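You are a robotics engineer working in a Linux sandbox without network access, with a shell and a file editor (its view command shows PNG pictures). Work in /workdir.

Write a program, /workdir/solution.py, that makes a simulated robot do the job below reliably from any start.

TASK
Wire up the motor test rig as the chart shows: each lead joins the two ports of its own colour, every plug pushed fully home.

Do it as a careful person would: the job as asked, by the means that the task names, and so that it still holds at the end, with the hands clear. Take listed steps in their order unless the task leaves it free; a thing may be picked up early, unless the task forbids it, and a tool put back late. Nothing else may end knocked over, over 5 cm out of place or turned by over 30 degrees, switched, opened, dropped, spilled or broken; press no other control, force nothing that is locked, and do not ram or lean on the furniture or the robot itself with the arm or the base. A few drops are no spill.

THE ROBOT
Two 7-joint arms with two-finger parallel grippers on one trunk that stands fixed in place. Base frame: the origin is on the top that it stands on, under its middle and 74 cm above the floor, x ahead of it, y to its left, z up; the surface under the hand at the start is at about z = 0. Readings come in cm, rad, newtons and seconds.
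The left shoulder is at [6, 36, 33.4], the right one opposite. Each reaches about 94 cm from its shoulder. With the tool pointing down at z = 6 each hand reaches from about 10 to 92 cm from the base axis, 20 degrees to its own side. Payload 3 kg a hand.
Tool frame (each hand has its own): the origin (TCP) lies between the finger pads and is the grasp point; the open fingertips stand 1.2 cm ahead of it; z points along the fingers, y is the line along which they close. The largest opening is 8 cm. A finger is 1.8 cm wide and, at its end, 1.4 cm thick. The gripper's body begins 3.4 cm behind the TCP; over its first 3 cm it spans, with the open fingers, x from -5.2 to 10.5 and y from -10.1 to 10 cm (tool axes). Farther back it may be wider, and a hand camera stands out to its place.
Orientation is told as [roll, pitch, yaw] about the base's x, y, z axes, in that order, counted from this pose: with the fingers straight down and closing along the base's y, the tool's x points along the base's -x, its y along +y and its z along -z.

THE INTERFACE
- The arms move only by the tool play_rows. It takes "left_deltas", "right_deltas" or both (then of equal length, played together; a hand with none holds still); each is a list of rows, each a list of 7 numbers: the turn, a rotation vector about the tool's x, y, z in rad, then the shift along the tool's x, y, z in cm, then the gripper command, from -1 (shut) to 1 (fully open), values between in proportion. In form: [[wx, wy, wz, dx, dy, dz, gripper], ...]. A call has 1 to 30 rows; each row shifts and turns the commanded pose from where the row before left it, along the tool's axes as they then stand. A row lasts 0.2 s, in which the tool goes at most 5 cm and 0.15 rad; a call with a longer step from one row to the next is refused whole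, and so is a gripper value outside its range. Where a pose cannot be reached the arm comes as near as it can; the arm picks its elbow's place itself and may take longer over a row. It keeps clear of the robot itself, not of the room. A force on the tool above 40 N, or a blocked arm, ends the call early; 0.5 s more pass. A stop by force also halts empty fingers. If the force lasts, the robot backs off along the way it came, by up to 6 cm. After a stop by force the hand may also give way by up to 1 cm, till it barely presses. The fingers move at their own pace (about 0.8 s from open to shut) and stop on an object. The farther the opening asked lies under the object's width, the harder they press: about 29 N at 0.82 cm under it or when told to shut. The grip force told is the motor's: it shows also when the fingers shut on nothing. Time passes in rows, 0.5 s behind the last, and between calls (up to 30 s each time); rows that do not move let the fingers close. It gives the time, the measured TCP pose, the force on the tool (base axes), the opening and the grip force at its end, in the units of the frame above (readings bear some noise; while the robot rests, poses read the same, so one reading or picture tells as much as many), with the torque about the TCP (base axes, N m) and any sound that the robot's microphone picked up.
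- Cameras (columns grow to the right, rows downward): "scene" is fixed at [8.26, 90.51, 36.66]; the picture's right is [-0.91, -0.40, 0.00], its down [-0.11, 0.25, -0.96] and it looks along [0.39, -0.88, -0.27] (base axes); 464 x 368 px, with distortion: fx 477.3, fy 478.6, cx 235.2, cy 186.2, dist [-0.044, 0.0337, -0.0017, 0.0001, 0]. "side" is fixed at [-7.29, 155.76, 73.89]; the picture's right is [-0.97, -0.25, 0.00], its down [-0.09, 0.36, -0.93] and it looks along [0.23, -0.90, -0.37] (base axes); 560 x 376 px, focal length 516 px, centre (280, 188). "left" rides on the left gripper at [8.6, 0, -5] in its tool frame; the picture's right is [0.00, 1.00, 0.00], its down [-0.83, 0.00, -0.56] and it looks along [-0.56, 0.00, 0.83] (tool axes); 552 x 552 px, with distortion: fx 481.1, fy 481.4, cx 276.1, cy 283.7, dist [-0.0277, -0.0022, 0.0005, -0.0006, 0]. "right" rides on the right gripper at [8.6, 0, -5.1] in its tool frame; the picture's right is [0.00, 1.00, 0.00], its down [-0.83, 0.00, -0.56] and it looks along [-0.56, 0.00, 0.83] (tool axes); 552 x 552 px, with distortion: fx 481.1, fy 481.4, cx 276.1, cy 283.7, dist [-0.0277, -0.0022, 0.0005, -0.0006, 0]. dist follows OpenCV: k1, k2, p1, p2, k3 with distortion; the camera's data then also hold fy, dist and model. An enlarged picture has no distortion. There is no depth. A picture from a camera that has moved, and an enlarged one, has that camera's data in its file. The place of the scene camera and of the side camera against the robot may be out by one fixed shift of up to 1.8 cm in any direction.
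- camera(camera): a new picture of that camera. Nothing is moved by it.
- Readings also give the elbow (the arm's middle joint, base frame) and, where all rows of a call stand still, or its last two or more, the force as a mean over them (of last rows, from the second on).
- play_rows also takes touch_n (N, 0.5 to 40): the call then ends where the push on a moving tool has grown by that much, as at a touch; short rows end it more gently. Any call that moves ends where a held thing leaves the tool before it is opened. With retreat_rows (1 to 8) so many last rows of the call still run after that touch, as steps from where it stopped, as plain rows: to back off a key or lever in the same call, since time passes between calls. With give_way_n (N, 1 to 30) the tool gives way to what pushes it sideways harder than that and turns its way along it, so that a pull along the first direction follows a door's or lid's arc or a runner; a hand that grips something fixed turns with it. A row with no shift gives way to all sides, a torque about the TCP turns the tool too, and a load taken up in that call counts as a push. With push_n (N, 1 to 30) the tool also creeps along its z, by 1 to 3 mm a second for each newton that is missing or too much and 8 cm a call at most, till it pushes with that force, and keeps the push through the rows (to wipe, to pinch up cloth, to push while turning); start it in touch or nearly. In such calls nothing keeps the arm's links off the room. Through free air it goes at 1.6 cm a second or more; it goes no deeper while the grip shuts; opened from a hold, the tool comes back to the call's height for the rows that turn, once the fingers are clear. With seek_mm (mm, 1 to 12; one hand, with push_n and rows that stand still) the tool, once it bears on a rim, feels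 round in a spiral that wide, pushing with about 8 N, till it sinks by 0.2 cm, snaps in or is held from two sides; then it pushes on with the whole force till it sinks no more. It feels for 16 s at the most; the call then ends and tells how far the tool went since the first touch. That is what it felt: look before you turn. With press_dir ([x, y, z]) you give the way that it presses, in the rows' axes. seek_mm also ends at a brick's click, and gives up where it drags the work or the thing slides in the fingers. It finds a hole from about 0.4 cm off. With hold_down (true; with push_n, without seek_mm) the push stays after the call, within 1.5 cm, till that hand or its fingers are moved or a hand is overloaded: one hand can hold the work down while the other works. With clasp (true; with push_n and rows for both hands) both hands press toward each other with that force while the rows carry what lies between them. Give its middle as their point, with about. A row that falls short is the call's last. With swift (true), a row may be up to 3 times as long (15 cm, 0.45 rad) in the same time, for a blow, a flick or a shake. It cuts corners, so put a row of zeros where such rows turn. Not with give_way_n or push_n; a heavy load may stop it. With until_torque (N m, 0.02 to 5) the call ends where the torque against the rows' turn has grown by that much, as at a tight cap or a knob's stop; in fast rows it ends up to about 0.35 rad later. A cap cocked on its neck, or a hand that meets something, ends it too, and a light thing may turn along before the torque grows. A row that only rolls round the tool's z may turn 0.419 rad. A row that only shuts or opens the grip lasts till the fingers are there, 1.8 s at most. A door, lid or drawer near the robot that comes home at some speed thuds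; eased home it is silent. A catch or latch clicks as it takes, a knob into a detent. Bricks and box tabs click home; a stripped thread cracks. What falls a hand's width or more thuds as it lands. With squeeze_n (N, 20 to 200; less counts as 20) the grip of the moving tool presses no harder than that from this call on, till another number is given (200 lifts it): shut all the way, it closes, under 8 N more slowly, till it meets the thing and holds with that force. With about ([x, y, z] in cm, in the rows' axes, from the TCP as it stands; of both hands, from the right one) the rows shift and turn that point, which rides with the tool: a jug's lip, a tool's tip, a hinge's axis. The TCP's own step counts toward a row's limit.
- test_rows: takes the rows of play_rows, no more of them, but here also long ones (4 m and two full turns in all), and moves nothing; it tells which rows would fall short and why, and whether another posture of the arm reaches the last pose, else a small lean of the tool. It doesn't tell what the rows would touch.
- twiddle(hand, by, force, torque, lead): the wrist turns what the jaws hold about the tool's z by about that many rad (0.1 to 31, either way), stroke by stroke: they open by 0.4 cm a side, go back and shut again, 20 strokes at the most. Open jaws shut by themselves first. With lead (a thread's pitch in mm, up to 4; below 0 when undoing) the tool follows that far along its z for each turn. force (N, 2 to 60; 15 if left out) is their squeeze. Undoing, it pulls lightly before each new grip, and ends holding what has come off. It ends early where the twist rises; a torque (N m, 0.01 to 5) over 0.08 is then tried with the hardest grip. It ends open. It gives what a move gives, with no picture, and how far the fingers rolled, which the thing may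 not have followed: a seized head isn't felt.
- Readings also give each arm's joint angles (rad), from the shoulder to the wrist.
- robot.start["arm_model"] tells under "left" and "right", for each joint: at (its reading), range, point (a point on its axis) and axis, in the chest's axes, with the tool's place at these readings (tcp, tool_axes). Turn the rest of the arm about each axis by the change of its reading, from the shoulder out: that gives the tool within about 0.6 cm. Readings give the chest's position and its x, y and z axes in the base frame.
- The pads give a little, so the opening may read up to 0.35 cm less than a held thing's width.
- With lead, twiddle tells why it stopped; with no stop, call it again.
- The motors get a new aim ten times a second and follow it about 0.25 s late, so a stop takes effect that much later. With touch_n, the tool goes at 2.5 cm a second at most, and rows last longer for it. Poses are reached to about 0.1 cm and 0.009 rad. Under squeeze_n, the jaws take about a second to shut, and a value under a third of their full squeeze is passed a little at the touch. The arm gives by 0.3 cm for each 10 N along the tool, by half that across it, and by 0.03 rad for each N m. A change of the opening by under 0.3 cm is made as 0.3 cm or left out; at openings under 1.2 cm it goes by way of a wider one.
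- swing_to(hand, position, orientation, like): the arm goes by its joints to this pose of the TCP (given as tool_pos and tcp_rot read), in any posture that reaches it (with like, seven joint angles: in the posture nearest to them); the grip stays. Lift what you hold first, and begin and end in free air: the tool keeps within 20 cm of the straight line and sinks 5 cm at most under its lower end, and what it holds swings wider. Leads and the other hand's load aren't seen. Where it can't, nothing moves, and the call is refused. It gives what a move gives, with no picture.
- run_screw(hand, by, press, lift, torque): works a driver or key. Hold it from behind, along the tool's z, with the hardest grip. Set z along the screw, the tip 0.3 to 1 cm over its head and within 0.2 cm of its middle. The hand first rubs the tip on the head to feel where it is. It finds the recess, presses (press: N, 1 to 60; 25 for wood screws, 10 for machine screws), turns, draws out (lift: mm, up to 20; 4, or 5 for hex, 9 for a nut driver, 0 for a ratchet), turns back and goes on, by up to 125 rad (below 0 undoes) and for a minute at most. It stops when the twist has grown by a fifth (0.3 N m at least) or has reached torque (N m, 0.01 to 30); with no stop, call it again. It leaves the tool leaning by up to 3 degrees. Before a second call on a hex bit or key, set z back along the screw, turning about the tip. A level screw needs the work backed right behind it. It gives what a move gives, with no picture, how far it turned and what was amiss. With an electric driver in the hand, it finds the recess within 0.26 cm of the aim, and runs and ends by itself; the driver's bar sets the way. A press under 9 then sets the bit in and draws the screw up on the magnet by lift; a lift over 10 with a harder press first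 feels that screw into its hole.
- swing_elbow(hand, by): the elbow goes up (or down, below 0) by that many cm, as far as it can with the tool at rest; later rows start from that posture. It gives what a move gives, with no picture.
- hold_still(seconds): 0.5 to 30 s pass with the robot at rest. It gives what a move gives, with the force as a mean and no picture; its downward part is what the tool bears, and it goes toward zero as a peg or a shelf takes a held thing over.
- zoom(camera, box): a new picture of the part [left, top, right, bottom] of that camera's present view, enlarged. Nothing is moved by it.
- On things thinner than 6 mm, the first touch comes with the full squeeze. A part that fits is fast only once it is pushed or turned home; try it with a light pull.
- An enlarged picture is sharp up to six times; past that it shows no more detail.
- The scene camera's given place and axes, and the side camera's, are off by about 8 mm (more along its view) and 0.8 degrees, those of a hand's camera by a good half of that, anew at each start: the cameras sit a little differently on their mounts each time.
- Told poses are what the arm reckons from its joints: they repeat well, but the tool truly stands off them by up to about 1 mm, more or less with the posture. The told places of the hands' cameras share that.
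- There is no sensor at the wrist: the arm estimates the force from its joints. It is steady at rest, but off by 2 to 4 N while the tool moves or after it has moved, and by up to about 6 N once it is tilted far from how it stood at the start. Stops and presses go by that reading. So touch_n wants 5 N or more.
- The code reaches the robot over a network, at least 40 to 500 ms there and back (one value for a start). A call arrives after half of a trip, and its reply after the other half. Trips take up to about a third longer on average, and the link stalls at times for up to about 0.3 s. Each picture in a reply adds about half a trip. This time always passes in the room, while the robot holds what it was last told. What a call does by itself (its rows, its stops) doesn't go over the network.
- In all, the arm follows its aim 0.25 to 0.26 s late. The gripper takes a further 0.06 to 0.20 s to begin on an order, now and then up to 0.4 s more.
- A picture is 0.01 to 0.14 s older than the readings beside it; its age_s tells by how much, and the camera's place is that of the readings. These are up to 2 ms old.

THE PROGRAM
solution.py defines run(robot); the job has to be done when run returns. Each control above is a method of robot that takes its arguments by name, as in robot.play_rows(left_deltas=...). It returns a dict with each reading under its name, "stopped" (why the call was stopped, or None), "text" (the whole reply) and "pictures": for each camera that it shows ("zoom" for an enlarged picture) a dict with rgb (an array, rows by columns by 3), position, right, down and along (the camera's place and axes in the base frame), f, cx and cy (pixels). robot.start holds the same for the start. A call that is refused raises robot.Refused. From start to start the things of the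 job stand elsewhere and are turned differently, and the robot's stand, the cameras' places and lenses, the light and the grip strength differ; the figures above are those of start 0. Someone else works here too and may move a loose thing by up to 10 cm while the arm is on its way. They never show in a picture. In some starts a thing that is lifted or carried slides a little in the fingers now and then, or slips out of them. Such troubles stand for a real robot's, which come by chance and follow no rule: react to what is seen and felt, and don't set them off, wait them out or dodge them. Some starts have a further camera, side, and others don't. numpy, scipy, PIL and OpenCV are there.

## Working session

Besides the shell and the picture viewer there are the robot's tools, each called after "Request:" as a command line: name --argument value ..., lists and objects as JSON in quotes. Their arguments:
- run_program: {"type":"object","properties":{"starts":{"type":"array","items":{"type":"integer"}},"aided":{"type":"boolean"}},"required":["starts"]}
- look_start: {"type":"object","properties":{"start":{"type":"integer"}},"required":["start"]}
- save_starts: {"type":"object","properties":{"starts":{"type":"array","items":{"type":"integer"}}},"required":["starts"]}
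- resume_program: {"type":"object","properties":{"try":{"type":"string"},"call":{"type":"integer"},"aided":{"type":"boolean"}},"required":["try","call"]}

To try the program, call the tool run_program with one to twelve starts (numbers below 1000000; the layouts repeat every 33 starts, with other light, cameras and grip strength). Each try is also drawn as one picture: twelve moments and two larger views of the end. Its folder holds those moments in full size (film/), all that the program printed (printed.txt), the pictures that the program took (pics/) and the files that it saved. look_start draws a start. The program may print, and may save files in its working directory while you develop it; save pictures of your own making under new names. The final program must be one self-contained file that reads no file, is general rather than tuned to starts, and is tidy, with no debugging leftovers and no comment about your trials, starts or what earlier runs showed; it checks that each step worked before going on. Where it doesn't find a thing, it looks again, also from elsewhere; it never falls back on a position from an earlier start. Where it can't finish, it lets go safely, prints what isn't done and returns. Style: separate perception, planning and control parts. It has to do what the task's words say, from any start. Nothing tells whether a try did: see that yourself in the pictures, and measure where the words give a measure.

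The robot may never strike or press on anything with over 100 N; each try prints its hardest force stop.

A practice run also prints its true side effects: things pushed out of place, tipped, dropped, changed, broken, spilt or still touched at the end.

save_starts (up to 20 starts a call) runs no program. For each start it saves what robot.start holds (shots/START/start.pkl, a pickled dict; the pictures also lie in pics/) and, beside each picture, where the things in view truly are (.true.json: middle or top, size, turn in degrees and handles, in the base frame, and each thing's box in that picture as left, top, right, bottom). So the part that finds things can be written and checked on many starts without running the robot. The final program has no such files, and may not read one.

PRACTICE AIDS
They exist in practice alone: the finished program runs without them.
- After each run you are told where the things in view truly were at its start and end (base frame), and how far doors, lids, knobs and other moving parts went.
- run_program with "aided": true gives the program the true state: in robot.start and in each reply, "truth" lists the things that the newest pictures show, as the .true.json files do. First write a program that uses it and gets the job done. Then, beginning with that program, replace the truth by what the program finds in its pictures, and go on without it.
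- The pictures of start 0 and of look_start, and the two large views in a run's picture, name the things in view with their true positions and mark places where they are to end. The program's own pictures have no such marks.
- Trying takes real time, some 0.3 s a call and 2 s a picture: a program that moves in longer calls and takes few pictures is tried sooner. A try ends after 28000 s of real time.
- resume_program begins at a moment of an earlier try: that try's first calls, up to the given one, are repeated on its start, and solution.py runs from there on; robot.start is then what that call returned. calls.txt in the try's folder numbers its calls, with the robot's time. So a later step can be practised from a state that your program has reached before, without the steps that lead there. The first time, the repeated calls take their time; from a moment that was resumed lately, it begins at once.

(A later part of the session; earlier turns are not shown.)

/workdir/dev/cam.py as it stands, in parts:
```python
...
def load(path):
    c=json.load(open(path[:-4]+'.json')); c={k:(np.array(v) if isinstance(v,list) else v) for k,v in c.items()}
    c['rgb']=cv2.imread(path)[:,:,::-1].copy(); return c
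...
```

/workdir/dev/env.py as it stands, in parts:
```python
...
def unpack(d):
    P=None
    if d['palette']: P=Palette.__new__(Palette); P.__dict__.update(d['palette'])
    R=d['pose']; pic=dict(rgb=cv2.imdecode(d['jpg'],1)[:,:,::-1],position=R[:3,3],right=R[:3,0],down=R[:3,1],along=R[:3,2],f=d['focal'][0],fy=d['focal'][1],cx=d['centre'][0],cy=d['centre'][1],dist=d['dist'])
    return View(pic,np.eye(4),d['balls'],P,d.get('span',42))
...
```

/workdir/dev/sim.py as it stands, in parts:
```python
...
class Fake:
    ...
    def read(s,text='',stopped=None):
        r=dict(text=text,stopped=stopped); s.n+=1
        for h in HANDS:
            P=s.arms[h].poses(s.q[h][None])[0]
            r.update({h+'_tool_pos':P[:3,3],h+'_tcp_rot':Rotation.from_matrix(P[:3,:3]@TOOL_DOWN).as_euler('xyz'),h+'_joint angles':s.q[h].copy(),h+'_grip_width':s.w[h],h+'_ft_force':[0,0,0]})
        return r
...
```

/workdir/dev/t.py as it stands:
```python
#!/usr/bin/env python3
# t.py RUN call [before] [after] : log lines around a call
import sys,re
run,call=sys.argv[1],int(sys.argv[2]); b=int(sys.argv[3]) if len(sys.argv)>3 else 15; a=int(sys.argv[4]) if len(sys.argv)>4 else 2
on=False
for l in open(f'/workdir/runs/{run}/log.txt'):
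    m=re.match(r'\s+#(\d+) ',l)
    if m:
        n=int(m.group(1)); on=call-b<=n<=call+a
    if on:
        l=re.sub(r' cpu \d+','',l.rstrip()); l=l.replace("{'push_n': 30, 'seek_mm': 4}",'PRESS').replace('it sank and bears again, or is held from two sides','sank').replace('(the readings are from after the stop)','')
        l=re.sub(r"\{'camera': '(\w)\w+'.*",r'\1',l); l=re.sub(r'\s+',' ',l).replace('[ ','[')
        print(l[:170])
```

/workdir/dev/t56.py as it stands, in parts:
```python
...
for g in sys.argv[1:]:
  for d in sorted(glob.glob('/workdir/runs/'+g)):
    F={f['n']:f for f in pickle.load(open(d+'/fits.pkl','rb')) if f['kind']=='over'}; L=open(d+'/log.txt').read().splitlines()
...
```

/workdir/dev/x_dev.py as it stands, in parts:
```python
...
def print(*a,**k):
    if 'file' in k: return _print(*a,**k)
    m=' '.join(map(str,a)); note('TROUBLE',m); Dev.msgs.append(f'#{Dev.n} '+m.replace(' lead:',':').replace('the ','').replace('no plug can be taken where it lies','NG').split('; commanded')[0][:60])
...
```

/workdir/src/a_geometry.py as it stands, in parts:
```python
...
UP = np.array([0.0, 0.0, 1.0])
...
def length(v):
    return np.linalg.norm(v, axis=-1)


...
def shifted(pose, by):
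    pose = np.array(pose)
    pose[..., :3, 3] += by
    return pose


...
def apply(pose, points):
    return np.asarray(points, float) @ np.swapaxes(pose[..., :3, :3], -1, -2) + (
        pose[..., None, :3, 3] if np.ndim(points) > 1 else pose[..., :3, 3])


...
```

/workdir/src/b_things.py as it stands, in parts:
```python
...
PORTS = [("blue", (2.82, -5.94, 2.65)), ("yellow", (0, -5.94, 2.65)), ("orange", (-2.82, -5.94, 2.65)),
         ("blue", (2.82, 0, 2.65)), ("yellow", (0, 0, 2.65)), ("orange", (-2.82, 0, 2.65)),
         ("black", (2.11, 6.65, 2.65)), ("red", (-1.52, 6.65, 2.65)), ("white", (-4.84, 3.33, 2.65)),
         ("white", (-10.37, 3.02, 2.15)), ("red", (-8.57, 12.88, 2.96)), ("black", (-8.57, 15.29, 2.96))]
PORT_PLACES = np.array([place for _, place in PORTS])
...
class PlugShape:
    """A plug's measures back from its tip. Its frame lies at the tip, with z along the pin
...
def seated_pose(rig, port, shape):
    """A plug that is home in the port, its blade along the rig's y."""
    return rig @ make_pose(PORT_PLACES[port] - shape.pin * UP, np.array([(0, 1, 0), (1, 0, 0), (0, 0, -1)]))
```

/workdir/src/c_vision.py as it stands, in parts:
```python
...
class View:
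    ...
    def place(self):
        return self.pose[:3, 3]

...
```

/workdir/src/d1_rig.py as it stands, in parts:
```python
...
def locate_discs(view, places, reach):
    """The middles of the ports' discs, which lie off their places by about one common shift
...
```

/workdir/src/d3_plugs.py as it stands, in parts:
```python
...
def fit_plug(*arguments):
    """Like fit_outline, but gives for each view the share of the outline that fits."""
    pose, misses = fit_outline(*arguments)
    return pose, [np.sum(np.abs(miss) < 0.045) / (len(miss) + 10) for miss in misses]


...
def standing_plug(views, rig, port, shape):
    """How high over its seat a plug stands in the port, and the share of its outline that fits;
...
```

```bash
cd /workdir && sed -i "s|  for d in sorted(glob.glob('/workdir/runs/'+g)):|  for d in sorted(p[:-9] for p in glob.glob('/workdir/runs/'+g+'/fits.pkl')):|" dev/t56.py && python3 dev/t56.py '05[0-9]*' '060*' '061*' '073*' '074*' | cut -c1-160
```

```text
0 -1 -0.9 1 wide 1 bad 1.0 multi 0 x up 0.38 |y| 0.05
0 -0.9 -0.8 2 wide 1 bad 0.0 multi 0 x up 0.55 |y| 0.03
0 -0.8 -0.7 10 wide 9 bad 1.0 multi 2 x up 0.68 |y| 0.01
0 -0.7 -0.55 40 wide 21 bad 2.0 multi 1 x up 0.74 |y| 0.06
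0 -0.55 0 155 wide 63 bad 12.0 multi 9 x up 0.65 |y| 0.08
1 -1 -0.9 11 wide 7 bad 2.0 multi 2 x up 0.09 |y| 0.15
1 -0.9 -0.8 18 wide 13 bad 3.0 multi 3 x up 0.24 |y| 0.18
1 -0.8 -0.7 19 wide 14 bad 5.0 multi 4 x up 0.4 |y| 0.18
1 -0.7 -0.55 52 wide 29 bad 6.0 multi 7 x up 0.33 |y| 0.24
1 -0.55 0 109 wide 60 bad 10.0 multi 7 x up 0.46 |y| 0.31
/056_start0 195 orange 2 [-0.56  0.84 -0.07] (1.03, 1.08, 1) 
/056_start0 280 orange 5 [-0.55 -0.85  0.1 ] (0.99, 1.1, 1) 
/056_start0 378 blue 3 [-0.91  0.45 -0.01] (1.06, 1.06, 4) blue lead: the left hand did not get there (out of reach)
/056_start0 471 blue 3 [-0.67 -0.69  0.03] (1.01, 1.06, 1) 
/056_start0 519 yellow 1 [-0.56  0.86 -0.12] (1.03, 1.08, 1) 
/056_start0 569 yellow 4 [-0.63  0.81  0.14] (1.03, 1.1, 1) 
/056_start0 617 black 11 [-0.41  0.91 -0.18] (1.03, 1.08, 1) 
/056_start0 667 black 6 [-0.7   0.56 -0.44] (1.03, 1.08, 1) 
/056_start0 722 red 10 [-0.35  0.94 -0.02] (1.03, 1.08, 1) 
/056_start0 771 red 7 [-0.59  0.83 -0.11] (1.06, 1.08, 10) red lead: the plug did not snap in
/056_start0 861 red 7 [-0.34 -0.91 -0.12] (1.01, 1.06, 1) 
056_start10 308 orange 5 [-0.38  0.84  0.44] (1.01, 1.09, 1) 
056_start10 363 blue 0 [-0.35 -0.91 -0.11] (1.01, 1.07, 1) 
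056_start10 412 blue 3 [-0.64  0.6   0.51] (1.01, 1.07, 1) 
056_start10 509 yellow 4 [-0.55 -0.77  0.19] (1.03, 1.08, 1) 
056_start10 595 black 11 [-0.37  0.94  0.02] (1.01, 1.08, 1) 
056_start10 666 black 6 [-0.84  0.36 -0.42] (0.99, 1.07, 1) 
056_start10 708 red 10 [-0.77  0.67 -0.01] (1.01, 1.09, 1) 
056_start10 761 red 7 [-0.59 -0.77 -0.13] (1.01, 1.08, 1) 
056_start11 70 white 9 [-0.44  0.9   0.05] (1.05, 1.08, 0) white lead: the plug did not snap in
056_start11 499 orange 2 [-0.39 -0.87  0.12] (1.02, 1.08, 1) 
056_start11 547 orange 5 [-0.55 -0.71 -0.34] (1.02, 1.08, 1) 
056_start11 642 blue 3 [-0.13  0.71 -0.54] (0.99, 1.08, 1) 
056_start11 738 yellow 4 [-0.37  0.74  0.56] (0.99, 1.08, 1) 
056_start11 792 black 11 [-0.74  0.69 -0.01] (1.02, 1.08, 1) 
056_start11 841 black 6 [-0.28 -0.88 -0.35] (1.02, 1.08, 1) 
056_start11 942 red 7 [-0.65  0.72  0.26] (1.02, 1.08, 1) 
056_start13 72 white 9 [-0.34  0.92  0.1 ] (1.04, 1.12, 0) 
056_start13 349 blue 3 [-0.41  0.71  0.55] (1.04, 1.12, 1) 
056_start13 450 yellow 4 [-0.46  0.74  0.49] (1.04, 1.12, 1) 
056_start13 499 black 11 [-0.65  0.78  0.09] (1.04, 1.12, 1) 
056_start13 648 red 7 [-0.33  0.93  0.  ] (1.04, 1.12, 1) 
/056_start2 137 white 8 [-0.44  0.79  0.45] (1.04, 1.09, 0) 
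/056_start2 295 orange 2 [-0.36 -0.89  0.11] (1.04, 1.09, 1) 
/056_start2 429 blue 0 [-0.5   0.88 -0.04] (1.02, 1.07, 1) 
/056_start2 571 yellow 4 [-0.64  0.77  0.02] (1.0, 1.09, 1) 
/056_start2 617 black 11 [-0.64  0.78 -0.03] (1.04, 1.09, 1) 
/056_start2 728 red 10 [-0.36 -0.9   0.1 ] (1.02, 1.09, 1) 
/056_start2 777 red 7 [-0.31  0.85 -0.4 ] (1.0, 1.09, 1) 
/056_start5 132 white 8 [-0.24  0.93  0.19] (1.02, 1.08, 0) 
/056_start5 367 blue 3 [-0.42  0.88 -0.01] (1.02, 1.14, 1) 
/056_start5 414 yellow 1 [-0.5   0.88  0.06] (0.99, 1.05, 1) 
/056_start5 463 yellow 4 [-0.55  0.83  0.21] (0.99, 1.08, 3) 
/056_start5 521 black 11 [-0.5   0.85 -0.02] (1.02, 1.08, 0) black lead: there is no way to lay the lead down
/056_start5 643 red 10 [-0.49  0.89 -0.09] (1.02, 1.08, 1) 
/056_start8 136 white 8 [-0.43  0.89 -0.17] (1.0, 1.06, 0) 
/056_start8 250 orange 5 [-0.42  0.91 -0.08] (1.02, 1.07, 1) 
/056_start8 343 blue 3 [-0.54  0.85  0.06] (1.0, 1.1, 3) 
/056_start8 447 yellow 4 [-0.66  0.65  0.34] (1.0, 1.1, 1) 
/056_start8 495 black 11 [-0.49  0.87 -0.02] (1.03, 1.09, 1) 
/056_start9 432 yellow 4 [-0.82 -0.5   0.12] (1.05, 1.07, 5) yellow lead: the plug did not snap in
/061_start1 69 white 9 [-0.35 -0.89 -0.23] (1.04, 1.1, 0) 
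/061_start1 208 white 8 [-0.47 -0.82 -0.36] (1.04, 1.09, 0) 
/061_start1 340 orange 2 [-0.28 -0.92  0.07] (1.03, 1.1, 1) 
/061_start1 395 orange 5 [-0.33 -0.9  -0.24] (1.02, 1.1, 1) 
/061_start1 505 blue 3 [-0.43  0.89 -0.23] (1.0, 1.1, 1) 
/061_start1 612 yellow 4 [-0.69  0.74 -0.  ] (1.03, 1.1, 1) 
/061_start1 672 black 11 [-0.41  0.93 -0.03] (1.04, 1.09, 1) 
/061_start1 721 black 6 [-0.85  0.45 -0.25] (1.03, 1.1, 1) 
/061_start1 772 red 10 [-0.57  0.84  0.  ] (1.03, 1.09, 1) red lead: the plug sits badly in the fingers
/061_start1 866 red 10 [-0.59  0.83  0.04] (1.03, 1.1, 2) 
/061_start1 937 red 7 [-0.73  0.69  0.1 ] (1.04, 1.1, 1) 
061_start12 71 white 9 [-0.47 -0.89 -0.  ] (1.04, 1.09, 0) 
061_start12 146 white 8 [-0.29  0.83  0.45] (1.02, 1.07, 0) 
061_start12 316 blue 0 [-0.5  -0.82  0.01] (1.0, 1.05, 1) 
061_start12 373 blue 3 [-0.52 -0.71 -0.4 ] (1.0, 1.07, 2) 
061_start12 488 yellow 4 [-0.5   0.84  0.3 ] (0.99, 1.09, 1) 
061_start12 546 black 11 [-0.49  0.88 -0.01] (1.0, 1.07, 1) 
061_start12 597 black 6 [-0.43 -0.44  0.7 ] (1.02, 1.09, 2) 
061_start12 657 red 10 [-0.7   0.73  0.02] (1.0, 1.07, 1) 
061_start14 167 white 8 [-0.4   0.7   0.58] (1.02, 1.08, 0) 
061_start14 335 orange 5 [-0.4  -0.83 -0.36] (1.0, 1.08, 1) 
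061_start14 558 yellow 4 [-0.39  0.89  0.02] (1.03, 1.18, 1) 
061_start14 614 black 11 [-0.3   0.95  0.03] (1.03, 1.09, 2) 
061_start14 673 black 6 [-0.78 -0.62 -0.04] (1.01, 1.1, 1) 
061_start14 723 red 10 [-0.75  0.67 -0.02] (1.02, 1.07, 2) 
061_start14 787 red 7 [-0.56  0.85  0.14] (1.03, 1.2, 2) 
061_start15 66 white 9 [-0.38 -0.91  0.04] (0.99, 1.06, 0) 
061_start15 129 white 8 [-0.66 -0.66 -0.33] (1.06, 1.06, 0) white lead: the plug sits badly in the fingers
061_start15 343 orange 2 [-0.25 -0.95  0.06] (1.02, 1.09, 1) 
061_start15 399 orange 5 [-0.47  0.89 -0.08] (0.99, 1.09, 1) 
061_start15 449 blue 0 [-0.37  0.94 -0.09] (1.02, 1.09, 1) 
061_start15 502 blue 3 [-0.86  0.5  -0.03] (1.02, 1.09, 1) 
061_start15 556 yellow 1 [-0.58  0.83  0.11] (1.02, 1.09, 1) 
061_start15 609 yellow 4 [-0.56  0.85  0.05] (1.02, 1.12, 5) yellow lead: the plug did not snap in
061_start15 851 black 6 [-0.47 -0.71 -0.48] (1.02, 1.09, 1) 
061_start15 1244 red 10 [-0.42 -0.89 -0.12] (1.02, 1.09, 2) 
061_start15 1382 red 7 [-0.4   0.9   0.13] (1.06, 1.09, 0) red lead: the right hand did not get there (out of reach)
061_start15 1440 red 10 [-0.46  0.92 -0.05] (1.02, 1.09, 1) 
/061_start3 210 white 8 [-0.8  -0.41  0.36] (1.01, 1.06, 0) 
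/061_start3 272 orange 2 [-0.34 -0.92 -0.01] (1.01, 1.08, 1) 
/061_start3 326 orange 5 [-0.32 -0.93 -0.15] (0.99, 1.06, 1) 
/061_start3 444 blue 3 [-0.53  0.78  0.2 ] (0.97, 1.06, 0) blue lead: the left hand did not get there (stopped in row 2 (
/061_start3 509 blue 0 [-0.76  0.75  0.01] (0.99, 1.08, 5) blue lead: the plug did not snap in
/061_start3 676 yellow 1 [-0.51  0.88 -0.04] (1.01, 1.06, 1) 
/061_start3 809 black 11 [-0.79  0.63  0.  ] (1.01, 1.06, 1) 
/061_start3 864 black 6 [-0.38  0.86  0.36] (1.01, 1.06, 1) 
/061_start3 962 black 6 [-0.52  0.76  0.42] (1.01, 1.06, 1) 
/061_start3 1023 red 10 [-0.38 -0.89  0.18] (0.97, 1.03, 1) 
/061_start3 1079 red 7 [-0.51  0.76  0.37] (0.97, 1.08, 1) 
/061_start3 1302 white 8 [-0.31  0.8   0.52] (1.03, 1.04, 0) white lead: the plug did not snap in
/061_start3 1566 orange 5 [-0.8   0.6  -0.16] (0.97, 1.03, 1) 
/061_start3 1661 blue 0 [-0.49  0.9  -0.02] (1.01, 1.06, 1) 
/061_start3 1714 blue 3 [-0.74  0.7   0.06] (1.03, 1.1, 5) blue lead: the plug did not snap in
/061_start4 68 white 9 [-0.26 -0.95  0.03] (1.06, 1.06, 0) white lead: the plug did not snap in
/061_start4 260 white 9 [-0.61  0.79 -0.1 ] (1.04, 1.1, 0) 
/061_start4 326 white 8 [-0.71  0.67 -0.24] (1.01, 1.08, 0) 
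/061_start4 467 orange 2 [-0.5   0.86 -0.23] (1.01, 1.08, 1) 
/061_start4 519 orange 5 [-0.49 -0.68 -0.51] (1.01, 1.08, 1) 
/061_start4 572 blue 0 [-0.36  0.95  0.03] (1.03, 1.06, 1) blue lead: the right hand did not get there (out of reach)
/061_start4 701 blue 0 [-0.68  0.79 -0.04] (1.03, 0.0, 0) blue lead: the grasp missed
/061_start4 756 yellow 1 [-0.38  0.93  0.08] (0.99, 1.06, 1) 
/061_start4 808 yellow 4 [-0.33  0.94 -0.07] (0.99, 1.08, 1) 
/061_start4 860 black 11 [-0.37  0.93 -0.06] (1.03, 1.08, 1) 
/061_start4 915 black 6 [-0.54  0.85  0.02] (1.03, 1.08, 1) 
/061_start4 1080 red 10 [-0.6   0.82 -0.04] (1.03, 1.08, 1) 
/061_start4 1136 red 7 [-0.41 -0.81 -0.37] (1.03, 1.08, 5) red lead: the plug did not snap in
/061_start4 1272 red 7 [-0.65 -0.51 -0.54] (1.03, 1.06, 5) red lead: the plug did not snap in
/061_start4 1495 blue 3 [-0.41  0.79  0.46] (1.03, 1.08, 1) 
/061_start6 178 orange 2 [-0.35  0.95  0.04] (1.0, 1.09, 1) 
/061_start6 282 orange 5 [-0.9  -0.38  0.1 ] (1.02, 1.05, 4) orange lead: the plug sits badly in the fingers
/061_start6 596 blue 3 [-0.3   0.75  0.58] (1.0, 1.09, 1) 
/061_start6 651 yellow 1 [-0.51  0.88  0.05] (1.0, 0.0, 0) yellow lead: the grasp missed
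/061_start6 811 black 11 [-0.67  0.74 -0.06] (1.04, 1.09, 1) 
/061_start6 1145 yellow 1 [-0.59  0.81 -0.01] (1.0, 1.09, 1) 
/061_start6 1201 yellow 4 [-0.42  0.91  0.1 ] (1.04, 1.21, 5) yellow lead: the plug did not snap in
/061_start6 1507 red 10 [-0.38  0.93  0.07] (1.04, 1.09, 2) 
/061_start7 337 orange 2 [-0.52  0.83 -0.06] (1.0, 1.07, 1) 
/061_start7 389 orange 5 [-0.54 -0.76 -0.33] (1.0, 1.07, 1) 
/061_start7 442 blue 0 [-0.53  0.85  0.1 ] (1.0, 1.07, 1) 
/061_start7 694 black 11 [-0.47  0.89  0.11] (1.0, 1.07, 1) 
/061_start7 798 red 10 [-0.61 -0.77  0.04] (1.0, 1.07, 1) 
/061_start7 853 red 7 [-0.66  0.75 -0.06] (0.96, 1.07, 1) 
/073_start1 72 blue 0 [-0.42  0.93  0.  ] (1.02, 1.09, 1) 
/073_start1 127 blue 3 [-0.86  0.45  0.09] (1.01, 1.11, 1) 
/073_start1 182 yellow 1 [-0.36  0.95 -0.05] (1.03, 1.08, 1) 
/073_start1 238 yellow 4 [-0.39  0.92 -0.11] (1.01, 1.08, 1) 
/073_start1 411 orange 5 [-0.52  0.8   0.38] (1.04, 1.11, 1) 
/073_start1 466 white 9 [-0.36  0.91  0.22] (1.04, 1.1, 0) 
/073_start1 693 red 7 [-0.56 -0.78 -0.03] (1.03, 1.09, 1) 
/073_start1 813 black 6 [-0.4  -0.89 -0.25] (1.03, 1.1, 0) black lead: the plug sits badly in the fingers
/073_start1 943 black 6 [-0.77  0.54 -0.31] (1.04, 1.1, 1) 
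073_start13 71 blue 0 [-0.4   0.92 -0.04] (1.0, 1.08, 1) 
073_start13 212 blue 3 [-0.29  0.91  0.2 ] (1.04, 1.12, 1) 
073_start13 324 yellow 4 [-0.72  0.7   0.11] (1.0, 1.12, 1) 
073_start13 511 orange 5 [-0.53  0.72  0.53] (1.04, 1.12, 1) 
073_start13 566 white 9 [-0.34  0.91  0.25] (1.04, 1.12, 0) 
073_start13 671 white 8 [-0.73  0.65  0.17] (1.0, 1.04, 0) white lead: the left hand did not get there (stopped in row 2 
073_start13 726 white 8 [-0.91 -0.15 -0.38] (1.08, 1.16, 0) 
073_start13 946 black 11 [-0.48  0.87 -0.04] (1.04, 1.12, 1) 
073_start13 1049 black 6 [-0.66  0.67  0.38] (1.0, 1.12, 1) 
073_start14 123 blue 3 [-0.83  0.58  0.13] (1.01, 1.09, 1) 
073_start14 238 yellow 4 [-0.87  0.49  0.2 ] (1.03, 1.08, 1) 
073_start14 351 orange 5 [-0.55  0.71  0.45] (1.03, 1.09, 1) 
073_start14 570 red 10 [-0.79  0.64 -0.  ] (1.03, 1.09, 1) 
073_start14 720 black 11 [-0.55  0.86  0.02] (1.01, 1.06, 1) 
073_start14 777 black 6 [-0.52  0.81  0.33] (1.03, 1.1, 1) 
073_start15 70 blue 0 [-0.34  0.94  0.13] (1.02, 1.09, 1) 
073_start15 288 orange 2 [-0.37  0.94  0.04] (1.02, 1.02, 4) orange lead: the plug sits badly in the fingers
073_start15 687 red 10 [-0.41  0.93  0.02] (0.99, 1.09, 1) 
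073_start15 926 black 6 [-0.53  0.85  0.21] (1.02, 1.09, 1) 
073_start15 1092 orange 5 [-0.55  0.5   0.13] (1.02, 0.0, 0) orange lead: the grasp missed
073_start15 1147 orange 5 [-0.34 -0.86  0.21] (1.02, 0.86, 0) orange lead: the plug sits badly in the fingers
/073_start3 70 blue 0 [-0.52  0.87 -0.05] (1.01, 1.06, 1) 
/073_start3 178 yellow 1 [-0.36  0.95  0.1 ] (1.01, 1.06, 1) 
/073_start3 346 orange 5 [-0.49  0.66  0.57] (0.99, 1.06, 1) 
/073_start3 634 red 10 [-0.33  0.94 -0.1 ] (0.97, 1.03, 1) 
/073_start3 736 red 7 [-0.79 -0.47  0.24] (1.03, 1.08, 1) 
/073_start3 789 black 11 [-0.44  0.91 -0.06] (1.01, 1.06, 2) 
/073_start3 859 black 6 [-0.7   0.71  0.16] (0.97, 1.06, 1) 
/073_start4 127 blue 3 [-0.49  0.87  0.14] (1.03, 1.08, 1) 
/073_start4 235 yellow 4 [-0.72  0.73 -0.  ] (1.03, 1.08, 1) 
/073_start4 346 orange 5 [-0.71  0.7   0.2 ] (1.03, 1.08, 3) orange lead: the plug sits badly in the fingers
/073_start4 811 red 10 [-0.82  0.63  0.03] (1.03, 1.08, 1) 
/073_start4 873 red 7 [-0.65  0.74  0.18] (1.03, 1.08, 1) 
/073_start4 931 black 11 [-0.57  0.83 -0.02] (1.03, 1.08, 1) 
/073_start6 121 blue 3 [-0.4   0.89  0.28] (1.04, 1.1, 1) 
/073_start6 421 orange 5 [-0.42  0.92 -0.02] (1.07, 1.04, 5) orange lead: the plug did not snap in
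/073_start6 708 red 7 [-0.91 -0.36  0.1 ] (1.04, 1.17, 5) red lead: the plug did not snap in
/073_start6 803 red 7 [-0.84  0.55 -0.01] (1.02, 1.12, 1) 
/073_start6 971 black 11 [-0.59  0.81 -0.03] (1.04, 1.09, 1) 
/073_start9 382 orange 5 [-0.77  0.55  0.11] (1.03, 1.09, 1) 
/073_start9 618 red 10 [-0.41 -0.9   0.12] (1.03, 1.09, 1) 
/073_start9 745 red 7 [-0.94 -0.34 -0.08] (1.03, 1.09, 1) 
/073_start9 978 blue 3 [-0.68  0.73 -0.05] (0.99, 1.05, 1) 
074_start12 75 blue 0 [-0.46  0.87 -0.18] (0.99, 1.05, 1) 
074_start12 179 yellow 1 [-0.36  0.94  0.09] (1.0, 1.05, 1) 
074_start12 340 orange 5 [-0.54 -0.78  0.25] (1.0, 1.05, 1) 
074_start12 396 white 9 [-0.49  0.86  0.19] (1.04, 1.09, 0) 
074_start12 498 white 8 [-0.93  0.37 -0.16] (0.99, 1.07, 0) 
074_start12 595 red 10 [-0.66  0.78 -0.03] (1.0, 1.09, 1) 
074_start12 653 red 7 [-0.69 -0.63 -0.28] (1.0, 1.07, 1) 
074_start12 751 red 7 [-0.79  0.56 -0.2 ] (0.99, 1.04, 1) 
074_start12 803 black 11 [-0.5   0.79 -0.36] (0.99, 1.09, 1) 
074_start12 859 black 6 [-0.4   0.87  0.35] (1.0, 1.07, 1) 
074_start15 71 blue 0 [-0.54  0.86 -0.07] (1.02, 1.09, 1) 
074_start15 310 orange 2 [-0.48  0.89 -0.01] (1.02, 1.02, 1) orange lead: the plug sits badly in the fingers
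074_start15 379 orange 2 [-0.49  0.85  0.12] (1.06, 1.02, 4) orange lead: the plug did not snap in
074_start15 565 orange 5 [-0.4   0.85  0.38] (1.02, 1.12, 1) 
074_start15 657 white 9 [-0.41  0.93 -0.01] (0.99, 1.09, 0) 
074_start15 725 white 8 [-0.59  0.77  0.2 ] (1.02, 1.09, 0) 
074_start15 801 red 10 [-0.51 -0.83  0.04] (0.99, 1.06, 1) 
074_start15 957 black 11 [-0.92  0.38 -0.05] (1.02, 1.18, 1) black lead: the right hand did not get there (out of reach)
074_start15 1086 black 6 [-0.61  0.76 -0.25] (1.02, 1.18, 2) black lead: the plug sits badly in the fingers
074_start15 1290 black 6 [-0.89  0.58  0.07] (1.02, 1.22, 2) black lead: the plug sits badly in the fingers
074_start20 183 yellow 1 [-0.48  0.85 -0.27] (0.99, 1.07, 1) 
074_start20 354 orange 5 [-0.92  0.44  0.06] (0.99, 1.1, 1) 
074_start20 547 white 8 [-0.34  0.94 -0.01] (0.99, 1.04, 0) 
074_start20 608 red 10 [-0.71  0.75 -0.  ] (1.01, 1.07, 1) 
074_start20 725 black 11 [-0.6   0.82 -0.07] (0.99, 1.07, 1) 
074_start20 777 black 6 [-0.42 -0.85 -0.37] (0.96, 1.04, 1) 
074_start24 231 yellow 4 [-0.69  0.73 -0.01] (1.04, 1.09, 1) 
074_start24 570 red 10 [-0.62  0.81  0.  ] (1.0, 1.1, 1) 
074_start24 630 red 7 [-0.77  0.51 -0.35] (1.04, 1.1, 0) red lead: the left hand did not get there (stopped in row 2 (l
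074_start24 847 black 11 [-0.6   0.82 -0.1 ] (1.04, 1.1, 1) 
074_start24 910 black 6 [-0.94  0.32 -0.  ] (1.04, 1.1, 1) 
074_start25 356 orange 5 [-0.61  0.77 -0.25] (1.01, 1.08, 1) 
074_start25 412 white 9 [-0.53  0.84 -0.1 ] (1.08, 1.04, 0) white lead: the left hand did not get there (out of reach)
074_start25 762 red 7 [-0.87 -0.05  0.47] (1.01, 1.08, 1) 
074_start27 124 blue 3 [-0.91  0.36 -0.28] (1.0, 1.09, 1) 
074_start27 281 yellow 4 [-0.64  0.75  0.17] (1.03, 1.1, 1) 
074_start27 811 red 7 [-0.87  0.02  0.47] (1.03, 1.12, 1) 
074_start27 865 black 11 [-0.63  0.79 -0.01] (1.02, 1.08, 1) 
074_start27 925 black 6 [-0.5   0.78  0.18] (1.03, 1.14, 1) 
/074_start5 72 blue 0 [-0.54  0.86 -0.02] (0.99, 1.05, 1) 
/074_start5 132 blue 3 [-0.78  0.59 -0.19] (0.99, 1.08, 1) 
/074_start5 246 yellow 4 [-0.72  0.75 -0.03] (1.02, 1.08, 4) yellow lead: the plug did not snap in
/074_start5 433 yellow 4 [-0.47  0.76  0.51] (0.99, 1.05, 1) 
/074_start5 733 red 10 [-0.47  0.92  0.  ] (1.02, 1.08, 2) 
/074_start5 855 black 11 [-0.57  0.82 -0.02] (1.02, 1.08, 1) 
/074_start5 913 black 6 [-0.58  0.8   0.24] (1.02, 1.08, 1) 
/074_start6 122 blue 3 [-0.57  0.77  0.31] (1.04, 1.09, 1) 
/074_start6 310 yellow 4 [-0.38  0.87  0.27] (1.02, 1.05, 0) yellow lead: the left hand did not get there (out of reach)
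/074_start6 368 yellow 1 [-0.35  0.93  0.03] (1.0, 1.02, 0) yellow lead: there is no way to lay the lead down
/074_start6 452 orange 2 [-0.37  0.93  0.11] (1.02, 1.09, 0) orange lead: there is no way to lay the lead down
/074_start6 578 orange 2 [-0.42  0.87 -0.25] (1.02, 1.1, 1) 
/074_start6 636 orange 5 [-0.43  0.8   0.45] (1.04, 1.09, 1) 
/074_start6 723 white 9 [-0.37  0.91  0.08] (1.04, 1.07, 0) white lead: there is no way to lay the lead down
/074_start6 825 white 9 [-0.56  0.89  0.04] (1.0, 1.09, 0) 
/074_start6 895 white 8 [-0.85  0.55  0.02] (1.04, 1.1, 0) 
/074_start6 1161 black 11 [-0.75  0.68  0.01] (1.04, 1.09, 1) 
/074_start6 1430 yellow 4 [-0.52  0.79  0.39] (1.05, 1.1, 1) yellow lead: the plug sits badly in the fingers
```

```bash
cd /workdir && cat runs/07[34]*/log.txt | grep "seek_mm': 4" | sed -E "s/.*seek_mm': 4\} *//; s/[0-9.]+/N/g" | sort | uniq -c | sort -rn | cut -c1-260; python3 dev/t.py 074_start15 973 4 8 | cut -c1-200
```

```text
    172 it sank and bears again, or is held from two sides 
     26 
      1 it sank and bears again, or is held from two sides heard: snap
 #969 t1636 play r [29.16 15.65 9.17] [0 0 105] w 1.15 F [-1. 1. 1.]
> measure_hold right .
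 #970 zoom r
 fit 74 hold black tip [-0.01 0.07 3.72] tilt [0. -0.] abs 0 moved [0. 0.08 0.04] [0. -0.] roll 0 fit 0.73
 #971 zoom r
 disc [0. 0. 0.]
 #972 t1638 play r [29.26 15.64 7.13] [0 0 105] w 1.15 F [0. -0. 2.]
 #973 t1656 play r [29.31 15.79 6.13] [0 0 104] w 1.09 F [-2. 1. 6.] {'push_n': 10, 'seek_mm': 4}
> twist_home right
 #974 t1658 play r [29.28 16.07 4.55] [1 0 106] w 1.02 F [-1. -2. 24.] {'push_n': 24, 'give_way_n': 2}
 #975 t1661 play r [29.49 16.44 4.49] [1 -1 105] w 1.02 F [1. 4. 25.] {'push_n': 25}
 #976 t1665 play r [29.52 16.52 4.5 ] [1 -1 105] w 1.02 F [3. 6. 25.] {'push_n': 25}
> grip_anew right .
 #977 t1666 play r [29.43 16.26 4.59] [1 0 106] w 1.02 F [0. 6. 12.]
 #978 t1667 play r [29.28 16.21 4.57] [1 0 106] w 1.02 F [6. 6. 11.]
 #979 t1668 play r [29.37 16.24 4.55] [1 0 106] w 1.02 F [-6. -1. 17.]
 #980 t1669 play r [29.34 16.22 4.56] [1 0 106] w 1.02 F [-0. 3. 14.]
 caught True
 #981 t1671 play r [29.39 16.18 4.63] [1 0 106] w 1.73 F [-0. 0. 1.]
```

```bash
cd /workdir && cat > dev/t57.py <<'EOF'
import re,glob,sys
for d in sorted(glob.glob('/workdir/runs/'+sys.argv[1])):
    L=open(d+'/log.txt').read().splitlines()
    for i,l in enumerate(L):
        if "seek_mm': 4" in l and 'sank' not in l:
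            z=lambda l:re.search(r'\[.*?\]',l)[0].split()[-1][:-1]
            nxt=[x for x in L[i+1:i+12]]
            ease=[x for x in L[i+1:i+3] if 'give_way_n' in x]
            print(d[-11:],re.search(r'#\d+',l)[0],z(l),l.split('4} ')[1][:40],'| ease',[(z(x),'snap' in x) for x in ease],'snap later',any('snap' in x for x in nxt))
EOF
python3 dev/t57.py '07[34]*' | cut -c1-150 | head -50
```

```text
/073_start1 #88 5.76   | ease [('', True)] snap later True
/073_start1 #370 6.11   | ease [('5.77', True)] snap later True
/073_start1 #709 5.54   | ease [('5.05', True)] snap later True
/073_start1 #892 6.69   | ease [('5.95', False)] snap later True
073_start13 #128 5.84   | ease [('5.18', True)] snap later True
073_start15 #85 5.86   | ease [('5.32', True)] snap later True
073_start15 #303 6.28   | ease [('6.01', False)] snap later False
073_start15 #312 6.22   | ease [] snap later False
073_start15 #324 6.47   | ease [('6.43', False)] snap later False
/073_start4 #362 6.09   | ease [] snap later False
/073_start4 #368 5.73   | ease [('4.81', False)] snap later False
/073_start6 #446 5.82   | ease [('', False)] snap later False
/073_start6 #733 4.99   | ease [('4.91', False)] snap later False
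/073_start6 #742    | ease [('4.96', False)] snap later False
/073_start6 #751 4.99   | ease [('4.95', False)] snap later True
/073_start6 #817 5.58   | ease [('5.01', True)] snap later True
074_start15 #328 6.81   | ease [] snap later False
074_start15 #432 5.87   | ease [('5.85', False)] snap later False
074_start15 #445 5.91   | ease [('', False)] snap later False
074_start15 #973 6.13   | ease [('4.55', False)] snap later False
074_start15 #1101 5.93   | ease [] snap later False
074_start15 #1107 5.86   | ease [] snap later False
074_start15 #1313 6.59   | ease [] snap later False
/074_start5 #749 6.64   | ease [] snap later True
/074_start6 #598 5.28   | ease [('4.67', True)] snap later True
/074_start6 #1448 5.56   | ease [('', False)] snap later False
```

```bash
cd /workdir && grep -n -B2 -E "force on the tool|above 40|by force" runs/07[34]*/log.txt | sed -E 's/runs\///; s/\/log.txt//; s/\(the readings are.*//' | cut -c1-210 | head -50
```

```text
073_start1-255-   #198 t328 play r [37.76 -5.56  7.36] [  0  -4 165] w 1.08 F [1. 1. 2.]   
073_start1-256-   #199 t341 play r [37.68 -5.49  5.81] [  1  -3 165] w 1.04 F [ 3. -1.  0.] {'push_n': 10, 'seek_mm': 4} it sank and bears again, or is held from two sides 
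073_start1:257:   #200 t342 play r [37.78 -5.53  5.3 ] [  1  -3 165] w 1.03 F [2. 2. 0.] {'push_n': 24, 'give_way_n': 2} the force on the tool passed its limit at 40 N 
--
073_start1-637-   disc [0.06 0.03 0.  ]
073_start1-638-> tap_for_slot left . cpu 52
073_start1:639:   #489 t819 play l [26.65  3.18  5.6 ] [-1 -2 42] w 1.1 F [-1.  4. -0.] {'touch_n': 7} the force on the tool changed by as much as was asked 
073_start1-640-   #489 tap want [ 0.03 -0.54] got [-0.05 -0.53 -0.08] tw 0 F [-1.  4. -0.] 
073_start1:641:   #491 t823 play l [27.21  3.21  5.46] [-1 -2 42] w 1.1 F [-1.  2.  3.] {'touch_n': 7} the force on the tool changed by as much as was asked 
073_start1-642-   #491 tap want [0.03 0.06] got [0.03 0.11 0.14] tw 0 F [-1.  2.  3.] 
073_start1:643:   #493 t826 play l [27.13  3.21  5.35] [-1 -2 42] w 1.1 F [0. 1. 2.] {'touch_n': 7} the force on the tool changed by as much as was asked 
--
073_start1-727-   disc [-0.04 -0.05  0.  ]
073_start1-728-> tap_for_slot left . cpu 59
073_start1:729:   #560 t926 play l [33.38  3.53  6.14] [  1  -4 -92] w 1.1 F [0. 2. 1.] {'touch_n': 7} the force on the tool changed by as much as was asked 
073_start1-730-   #560 tap want [-0.05  0.56] got [-0.13  0.52 -0.11] tw 0 F [0. 2. 1.] 
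073_start1:731:   #562 t930 play l [32.84  3.65  5.8 ] [  1  -4 -92] w 1.1 F [0. 2. 2.] {'touch_n': 7} the force on the tool changed by as much as was asked 
--
073_start13-786-   disc [ 0.03 -0.06  0.  ]
073_start13-787-> tap_for_slot left . cpu 66
073_start13:788:   #589 t1119 play l [28.17  3.4   5.59] [  -1   -3 -130] w 1.08 F [ 1.  1. -1.] {'touch_n': 7} the force on the tool changed by as much as was asked 
073_start13-789-   #589 tap want [-0.06  0.63] got [-0.    0.65 -0.02] tw 0 F [ 1.  1. -1.] 
073_start13:790:   #591 t1124 play l [27.55  3.36  5.41] [   0   -3 -129] w 1.08 F [0. 0. 2.] {'touch_n': 7} the force on the tool changed by as much as was asked 
073_start13-791-   #591 tap want [-0.06  0.03] got [-0.08  0.05  0.18] tw 0 F [0. 0. 2.] 
073_start13:792:   #593 t1128 play l [27.49  3.37  5.45] [  -1   -3 -129] w 1.08 F [ 1. -0.  1.] {'touch_n': 7} the force on the tool changed by as much as was asked 
073_start13-793-   #593 tap want [-0.02 -0.05] got [-0.06 -0.04  0.14] tw 0 F [ 1. -0.  1.] 
073_start13:794:   #595 t1131 play l [27.67  3.54  5.59] [   0   -3 -130] w 1.08 F [-1.  1.  1.] {'touch_n': 7} the force on the tool changed by as much as was asked 
073_start13-795-   #595 tap want [0.02 0.11] got [0.1  0.16 0.  ] tw 0 F [-1.  1.  1.] 
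073_start13:796:   #597 t1135 play l [27.56  3.45  5.51] [  -1   -3 -129] w 1.08 F [ 0. -1.  1.] {'touch_n': 7} the force on the tool changed by as much as was asked 
073_start13-797-   #597 tap want [0.06 0.03] got [0.02 0.03 0.08] tw 0 F [ 0. -1.  1.] 
073_start13:798:   #599 t1139 play l [27.61  3.32  5.46] [  -1   -3 -130] w 1.04 F [0. 0. 2.] {'touch_n': 7} the force on the tool changed by as much as was asked 
073_start13-799-   #599 tap want [-0.1   0.15] got [-0.12  0.09  0.13] tw 0 F [0. 0. 2.] 
073_start13:800:   #601 t1143 play l [27.6   3.28  5.52] [  -1   -3 -129] w 1.04 F [-0.  1.  0.] {'touch_n': 7} the force on the tool changed by as much as was asked 
073_start13-801-   #601 tap want [-0.18 -0.01] got [-0.15  0.08  0.07] tw 0 F [-0.  1.  0.] 
073_start13:802:   #603 t1147 play l [27.6   3.39  5.49] [  -1   -3 -130] w 1.04 F [0. 2. 1.] {'touch_n': 7} the force on the tool changed by as much as was asked 
073_start13-803-   #603 tap want [-0.02  0.15] got [-0.05  0.08  0.1 ] tw 0 F [0. 2. 1.] 
073_start13:804:   #605 t1151 play l [27.49  3.24  5.56] [  -1   -3 -129] w 1.04 F [-0.  2. -0.] {'touch_n': 7} the force on the tool changed by as much as was asked 
073_start13-805-   #605 tap want [-0.18 -0.05] got [-0.19 -0.03  0.03] tw 0 F [-0.  2. -0.] 
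073_start13:806:   #607 t1154 play l [27.36  3.37  5.59] [   0   -3 -130] w 1.04 F [ 0.  1. -0.] {'touch_n': 7} the force on the tool changed by as much as was asked 
--
073_start13-827-   disc [ 0.03 -0.06  0.  ]
073_start13-828-> tap_for_slot left . cpu 68
073_start13:829:   #623 t1175 play l [28.07  3.32  5.58] [  -1    1 -116] w 1.04 F [-0.  0. -1.] {'touch_n': 7} the force on the tool changed by as much as was asked 
073_start13-830-   #623 tap want [-0.06  0.63] got [-0.05  0.64 -0.05] tw 0 F [-0.  0. -1.] 
073_start13:831:   #625 t1180 play l [27.46  3.33  5.41] [   0    1 -115] w 1.04 F [0. 0. 2.] {'touch_n': 7} the force on the tool changed by as much as was asked 
073_start13-832-   #625 tap want [-0.06  0.03] got [-0.11  0.01  0.17] tw 0 F [0. 0. 2.] 
073_start13:833:   #627 t1184 play l [27.49  3.39  5.54] [   0    1 -116] w 1.04 F [-2. -0.  0.] {'touch_n': 7} the force on the tool changed by as much as was asked 
073_start13-834-   #627 tap want [-0.06  0.11] got [-0.03  0.06  0.04] tw 0 F [-2. -0.  0.] 
073_start13:835:   #629 t1188 play l [27.49  3.39  5.45] [  -1    1 -116] w 1.04 F [-0. -2.  2.] {'touch_n': 7} the force on the tool changed by as much as was asked 
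073_start13-836-   #629 tap want [-0.02 -0.05] got [-0.04  0.03  0.13] tw 0 F [-0. -2.  2.] 
```

```bash
cd /workdir && grep -h -B2 -E "passed its limit" runs/07[34]*/log.txt | sed -E 's/\(the readings are.*//; s/the force on the tool//; s/ +/ /g' | cut -c1-130 | head -40
```

```text
 #198 t328 play r [37.76 -5.56 7.36] [ 0 -4 165] w 1.08 F [1. 1. 2.] 
 #199 t341 play r [37.68 -5.49 5.81] [ 1 -3 165] w 1.04 F [ 3. -1. 0.] {'push_n': 10, 'seek_mm': 4} it sank and bears again, or is
 #200 t342 play r [37.78 -5.53 5.3 ] [ 1 -3 165] w 1.03 F [2. 2. 0.] {'push_n': 24, 'give_way_n': 2} passed its limit at 40 N 
--
 #674 t1272 play r [27.13 10.67 13.98] [ 13 41 -105] w 1.04 F [-3. -3. 1.] 
 #675 t1274 play l [28.9 12.31 13.05] [ -20 -36 -131] w 3.0 F [ 1. 0. -3.] 
 #676 t1275 play l [29.83 12.68 14.33] [ -20 -36 -131] w 3.0 F [ 1. 1. -2.] passed its limit at 40 N 
TROUBLE white lead: the left hand did not get there (stopped in row 2 (right hand): passed its limit at 40 N 
--
 #882 t1458 play r [33.84 27.89 2.77] [ 0 1 106] w 2.05 F [ 1. -0. 3.] 
 #883 t1460 play r [33.8 27.74 1.31] [ 0 1 106] w 2.05 F [1. 1. 3.] {'touch_n': 12} 
 #884 t1461 play r [33.79 27.72 1.31] [ 0 1 106] w 1.66 F [-0. 1. 2.] passed its limit at 40 N 
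--
 #987 t1614 swin l [44.61 15.64 4.26] [ 0 0 -5] w 3.52 F [ 0. -0. 0.] 
 #988 t1615 play l [44.55 15.6 2.64] [ 0 0 -5] w 3.23 F [-3. -2. 0.] 
 #989 t1617 play l [44.63 15.58 1.26] [ 0 0 -5] w 3.23 F [ 1. -4. 0.] {'touch_n': 12} passed its limit at 40 N 
--
 #1106 t1805 play r [ 40.7 -12.44 11.6 ] [ 14 59 -72] w 1.02 F [ 7. 1. -2.] 
 #1107 t1808 swin r [ 34.69 -14.27 7.67] [ 0 0 -30] w 1.02 F [ 0. -0. -1.] 
 #1108 t1810 play r [ 34.7 -15.48 3.83] [ 1 0 -30] w 1.06 F [2. 1. 1.] passed its limit at 52 N 
TROUBLE the right hand did not get there (stopped in row 6 (right hand): passed its limit at 52 N 
--
 fit 6 near blue [ 35.69 -15.15 0.63] slope -11 moved [ 0. 0. -0.06] [-0.02 0.01] roll 0 fit [0.83] | err [-0.01 0.15 -0.07] 79
 #119 t209 play r [ 36.18 -16.4 2.76] [ 0 -4 110] w 2.01 F [-0. 1. 0.] 
 #120 t211 play r [ 36.14 -16.35 1.31] [ 0 -5 110] w 2.01 F [-0. 2. 1.] {'touch_n': 12} passed its limit at 40 N 
--
 fit 26 near orange [ 26.12 -12.09 1.08] slope -17 moved [0. 0.06 0.11] [-0.01 0.01] roll 0 fit [0.86] | err [ 0.02 0.01 -0.02] 73
 #336 t595 play r [ 26.07 -13.79 2.77] [ 0 -16 90] w 1.99 F [-1. 1. -0.] 
 #337 t597 play r [ 26.11 -13.45 1.46] [ 0 -17 90] w 1.99 F [-1. 1. -0.] {'touch_n': 12} passed its limit at 40 N 
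--
 #369 t676 play l [34.31 0.2 4.81] [ 0 -13 1] w 1.04 F [ 1. 0. 19.] {'push_n': 24, 'give_way_n': 2} 
> twist_home left cpu 41
 #370 t679 play l [34.08 0.55 4.09] [ 0 -12 -1] w 1.04 F [-0. -0. 1.] {'push_n': 25} passed its limit at 40 N 
 #371 t680 play l [34.18 0.46 4.1 ] [ 0 -12 5] w 1.04 F [-1. -1. -1.] {'push_n': 25} passed its limit at 40 N 
--
 #133 t194 play r [ 43.69 -28.82 2.62] [ 0 0 -100] w 3.21 F [-2. 0. -0.] 
 #134 t196 play r [ 43.87 -28.75 1.25] [ 0 0 -100] w 3.23 F [-1. 1. 0.] {'touch_n': 12} 
 #135 t196 play r [ 43.79 -28.73 1.24] [ 0 -1 -100] w 2.77 F [-1. 0. -1.] passed its limit at 40 N 
--
> twist_home right cpu 34
```

```bash
cd /workdir && cat > dev/t58.py <<'EOF'
exec(open('/workdir/dev/env.py').read())
def rise1(view,rig,port,shape):
    seat=seated_pose(rig,port,shape); place=apply(rig,PORT_PLACES[port]); off=locate_discs(view,place[None],0.2)[0]-place
    if not length(off)<.3: return np.nan,0
    seat=shifted(seat,off)
    pose,(fit,)=max((fit_plug([view],[0.01],shape,shifted(seat,r*UP),(0.02,0.02,0.3,0.01,0.01),0.0,(0.2,0.12,0.1)) for r in (0,.4)),key=lambda r:r[1][0])
    return (pose-seat)[2,3],fit
A=[]
for d in sorted(glob.glob(f'/workdir/runs/{sys.argv[1]}')):
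    rigs,V,seated=pickle.load(open(d+'/ports.pkl','rb')); V=[unpack(v) for v in V[-3:]]
    for port in seated:
        sh=PlugShape(PORTS[port][0]); r0=standing_plug(V,rigs['left'],port,sh)[0]; R=np.array([rise1(v,rigs['left'],port,sh) for v in V]); ok=R[:,1]>.4
        m=np.median(R[ok,0]) if ok.any() else np.nan; A.append((r0,m))
        if not abs(m)<.1 or abs(r0)>.17: print(d[-11:],port,round(r0,2),R[:,0],R[:,1])
A=np.array(A); print(len(A),np.nanmedian(A,0),1.48*np.nanmedian(np.abs(A-np.nanmedian(A,0)),0),np.isnan(A).sum(0))
EOF
python3 dev/t58.py '074*' | cut -c1-120 | tail -45
```

```text
074_start12 3 -0.01 [nan nan nan] [0. 0. 0.]
074_start12 1 0.07 [ nan 0.07 0.15] [0.   0.76 0.65]
074_start15 0 0.07 [ nan 0.17  nan] [0.   0.62 0.  ]
074_start15 3 0.1 [nan nan nan] [0. 0. 0.]
074_start15 10 0.12 [ 0.14  0.12 -0.01] [0.67 0.53 0.5 ]
074_start15 11 -0.06 [ 0.01  0.39 -0.14] [0.61 0.49 0.38]
074_start20 3 -0.02 [nan nan nan] [0. 0. 0.]
074_start20 8 -0.0 [0.23 0.09  nan] [0.77 0.84 0.  ]
074_start20 10 -0.08 [0.11 0.11  nan] [0.71 0.57 0.  ]
074_start20 6 -0.11 [ 0.01 -0.31 -0.17] [0.65 0.51 0.51]
074_start24 0 -0.0 [nan nan nan] [0. 0. 0.]
074_start24 3 0.01 [nan nan nan] [0. 0. 0.]
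074_start24 1 0.06 [ nan  nan 0.14] [0.   0.   0.69]
074_start24 4 0.04 [nan nan nan] [0. 0. 0.]
074_start24 10 0.2 [0.08 0.11  nan] [0.65 0.51 0.  ]
074_start25 0 -0.04 [nan nan nan] [0. 0. 0.]
074_start25 8 0.05 [0.26  nan 0.1 ] [0.63 0.   0.76]
074_start25 10 0.24 [0.14 0.06  nan] [0.67 0.36 0.  ]
074_start25 11 0.26 [0.01 0.53 0.44] [0.64 0.41 0.46]
074_start25 6 0.31 [0.11 0.27 0.05] [0.62 0.58 0.41]
074_start25 2 0.91 [nan nan nan] [0. 0. 0.]
074_start27 2 0.12 [0.18 0.16 0.2 ] [0.58 0.66 0.59]
074_start27 5 0.38 [ nan 0.04  nan] [0.   0.61 0.  ]
074_start27 8 0.02 [ nan 0.15  nan] [0.   0.59 0.  ]
074_start27 10 -0.02 [0.14 0.05 0.13] [0.57 0.37 0.53]
074_start27 11 0.22 [-0.01  0.23 -0.01] [0.69 0.5  0.55]
/074_start5 3 0.08 [nan nan nan] [0. 0. 0.]
/074_start5 1 0.42 [nan nan nan] [0. 0. 0.]
/074_start5 5 0.07 [0.15  nan  nan] [0.54 0.   0.  ]
/074_start5 8 0.13 [ nan  nan 0.13] [0.  0.  0.8]
/074_start5 10 0.09 [0.03 0.24  nan] [0.72 0.6  0.  ]
/074_start5 7 0.13 [nan nan nan] [0. 0. 0.]
/074_start5 6 -0.12 [ 0.11 -0.29  0.5 ] [0.61 0.58 0.5 ]
/074_start5 4 0.56 [nan nan nan] [0. 0. 0.]
/074_start6 3 0.05 [nan nan nan] [0. 0. 0.]
/074_start6 2 0.1 [nan nan nan] [0. 0. 0.]
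/074_start6 5 0.11 [nan nan nan] [0. 0. 0.]
/074_start6 7 0.22 [nan nan nan] [0. 0. 0.]
/074_start6 11 -0.19 [0.11 0.03 0.  ] [0.55 0.69 0.56]
/074_start6 6 0.33 [0.09  nan 0.07] [0.52 0.   0.51]
93 [0.03 0.05] [0.07 0.06] [ 0 16]
```

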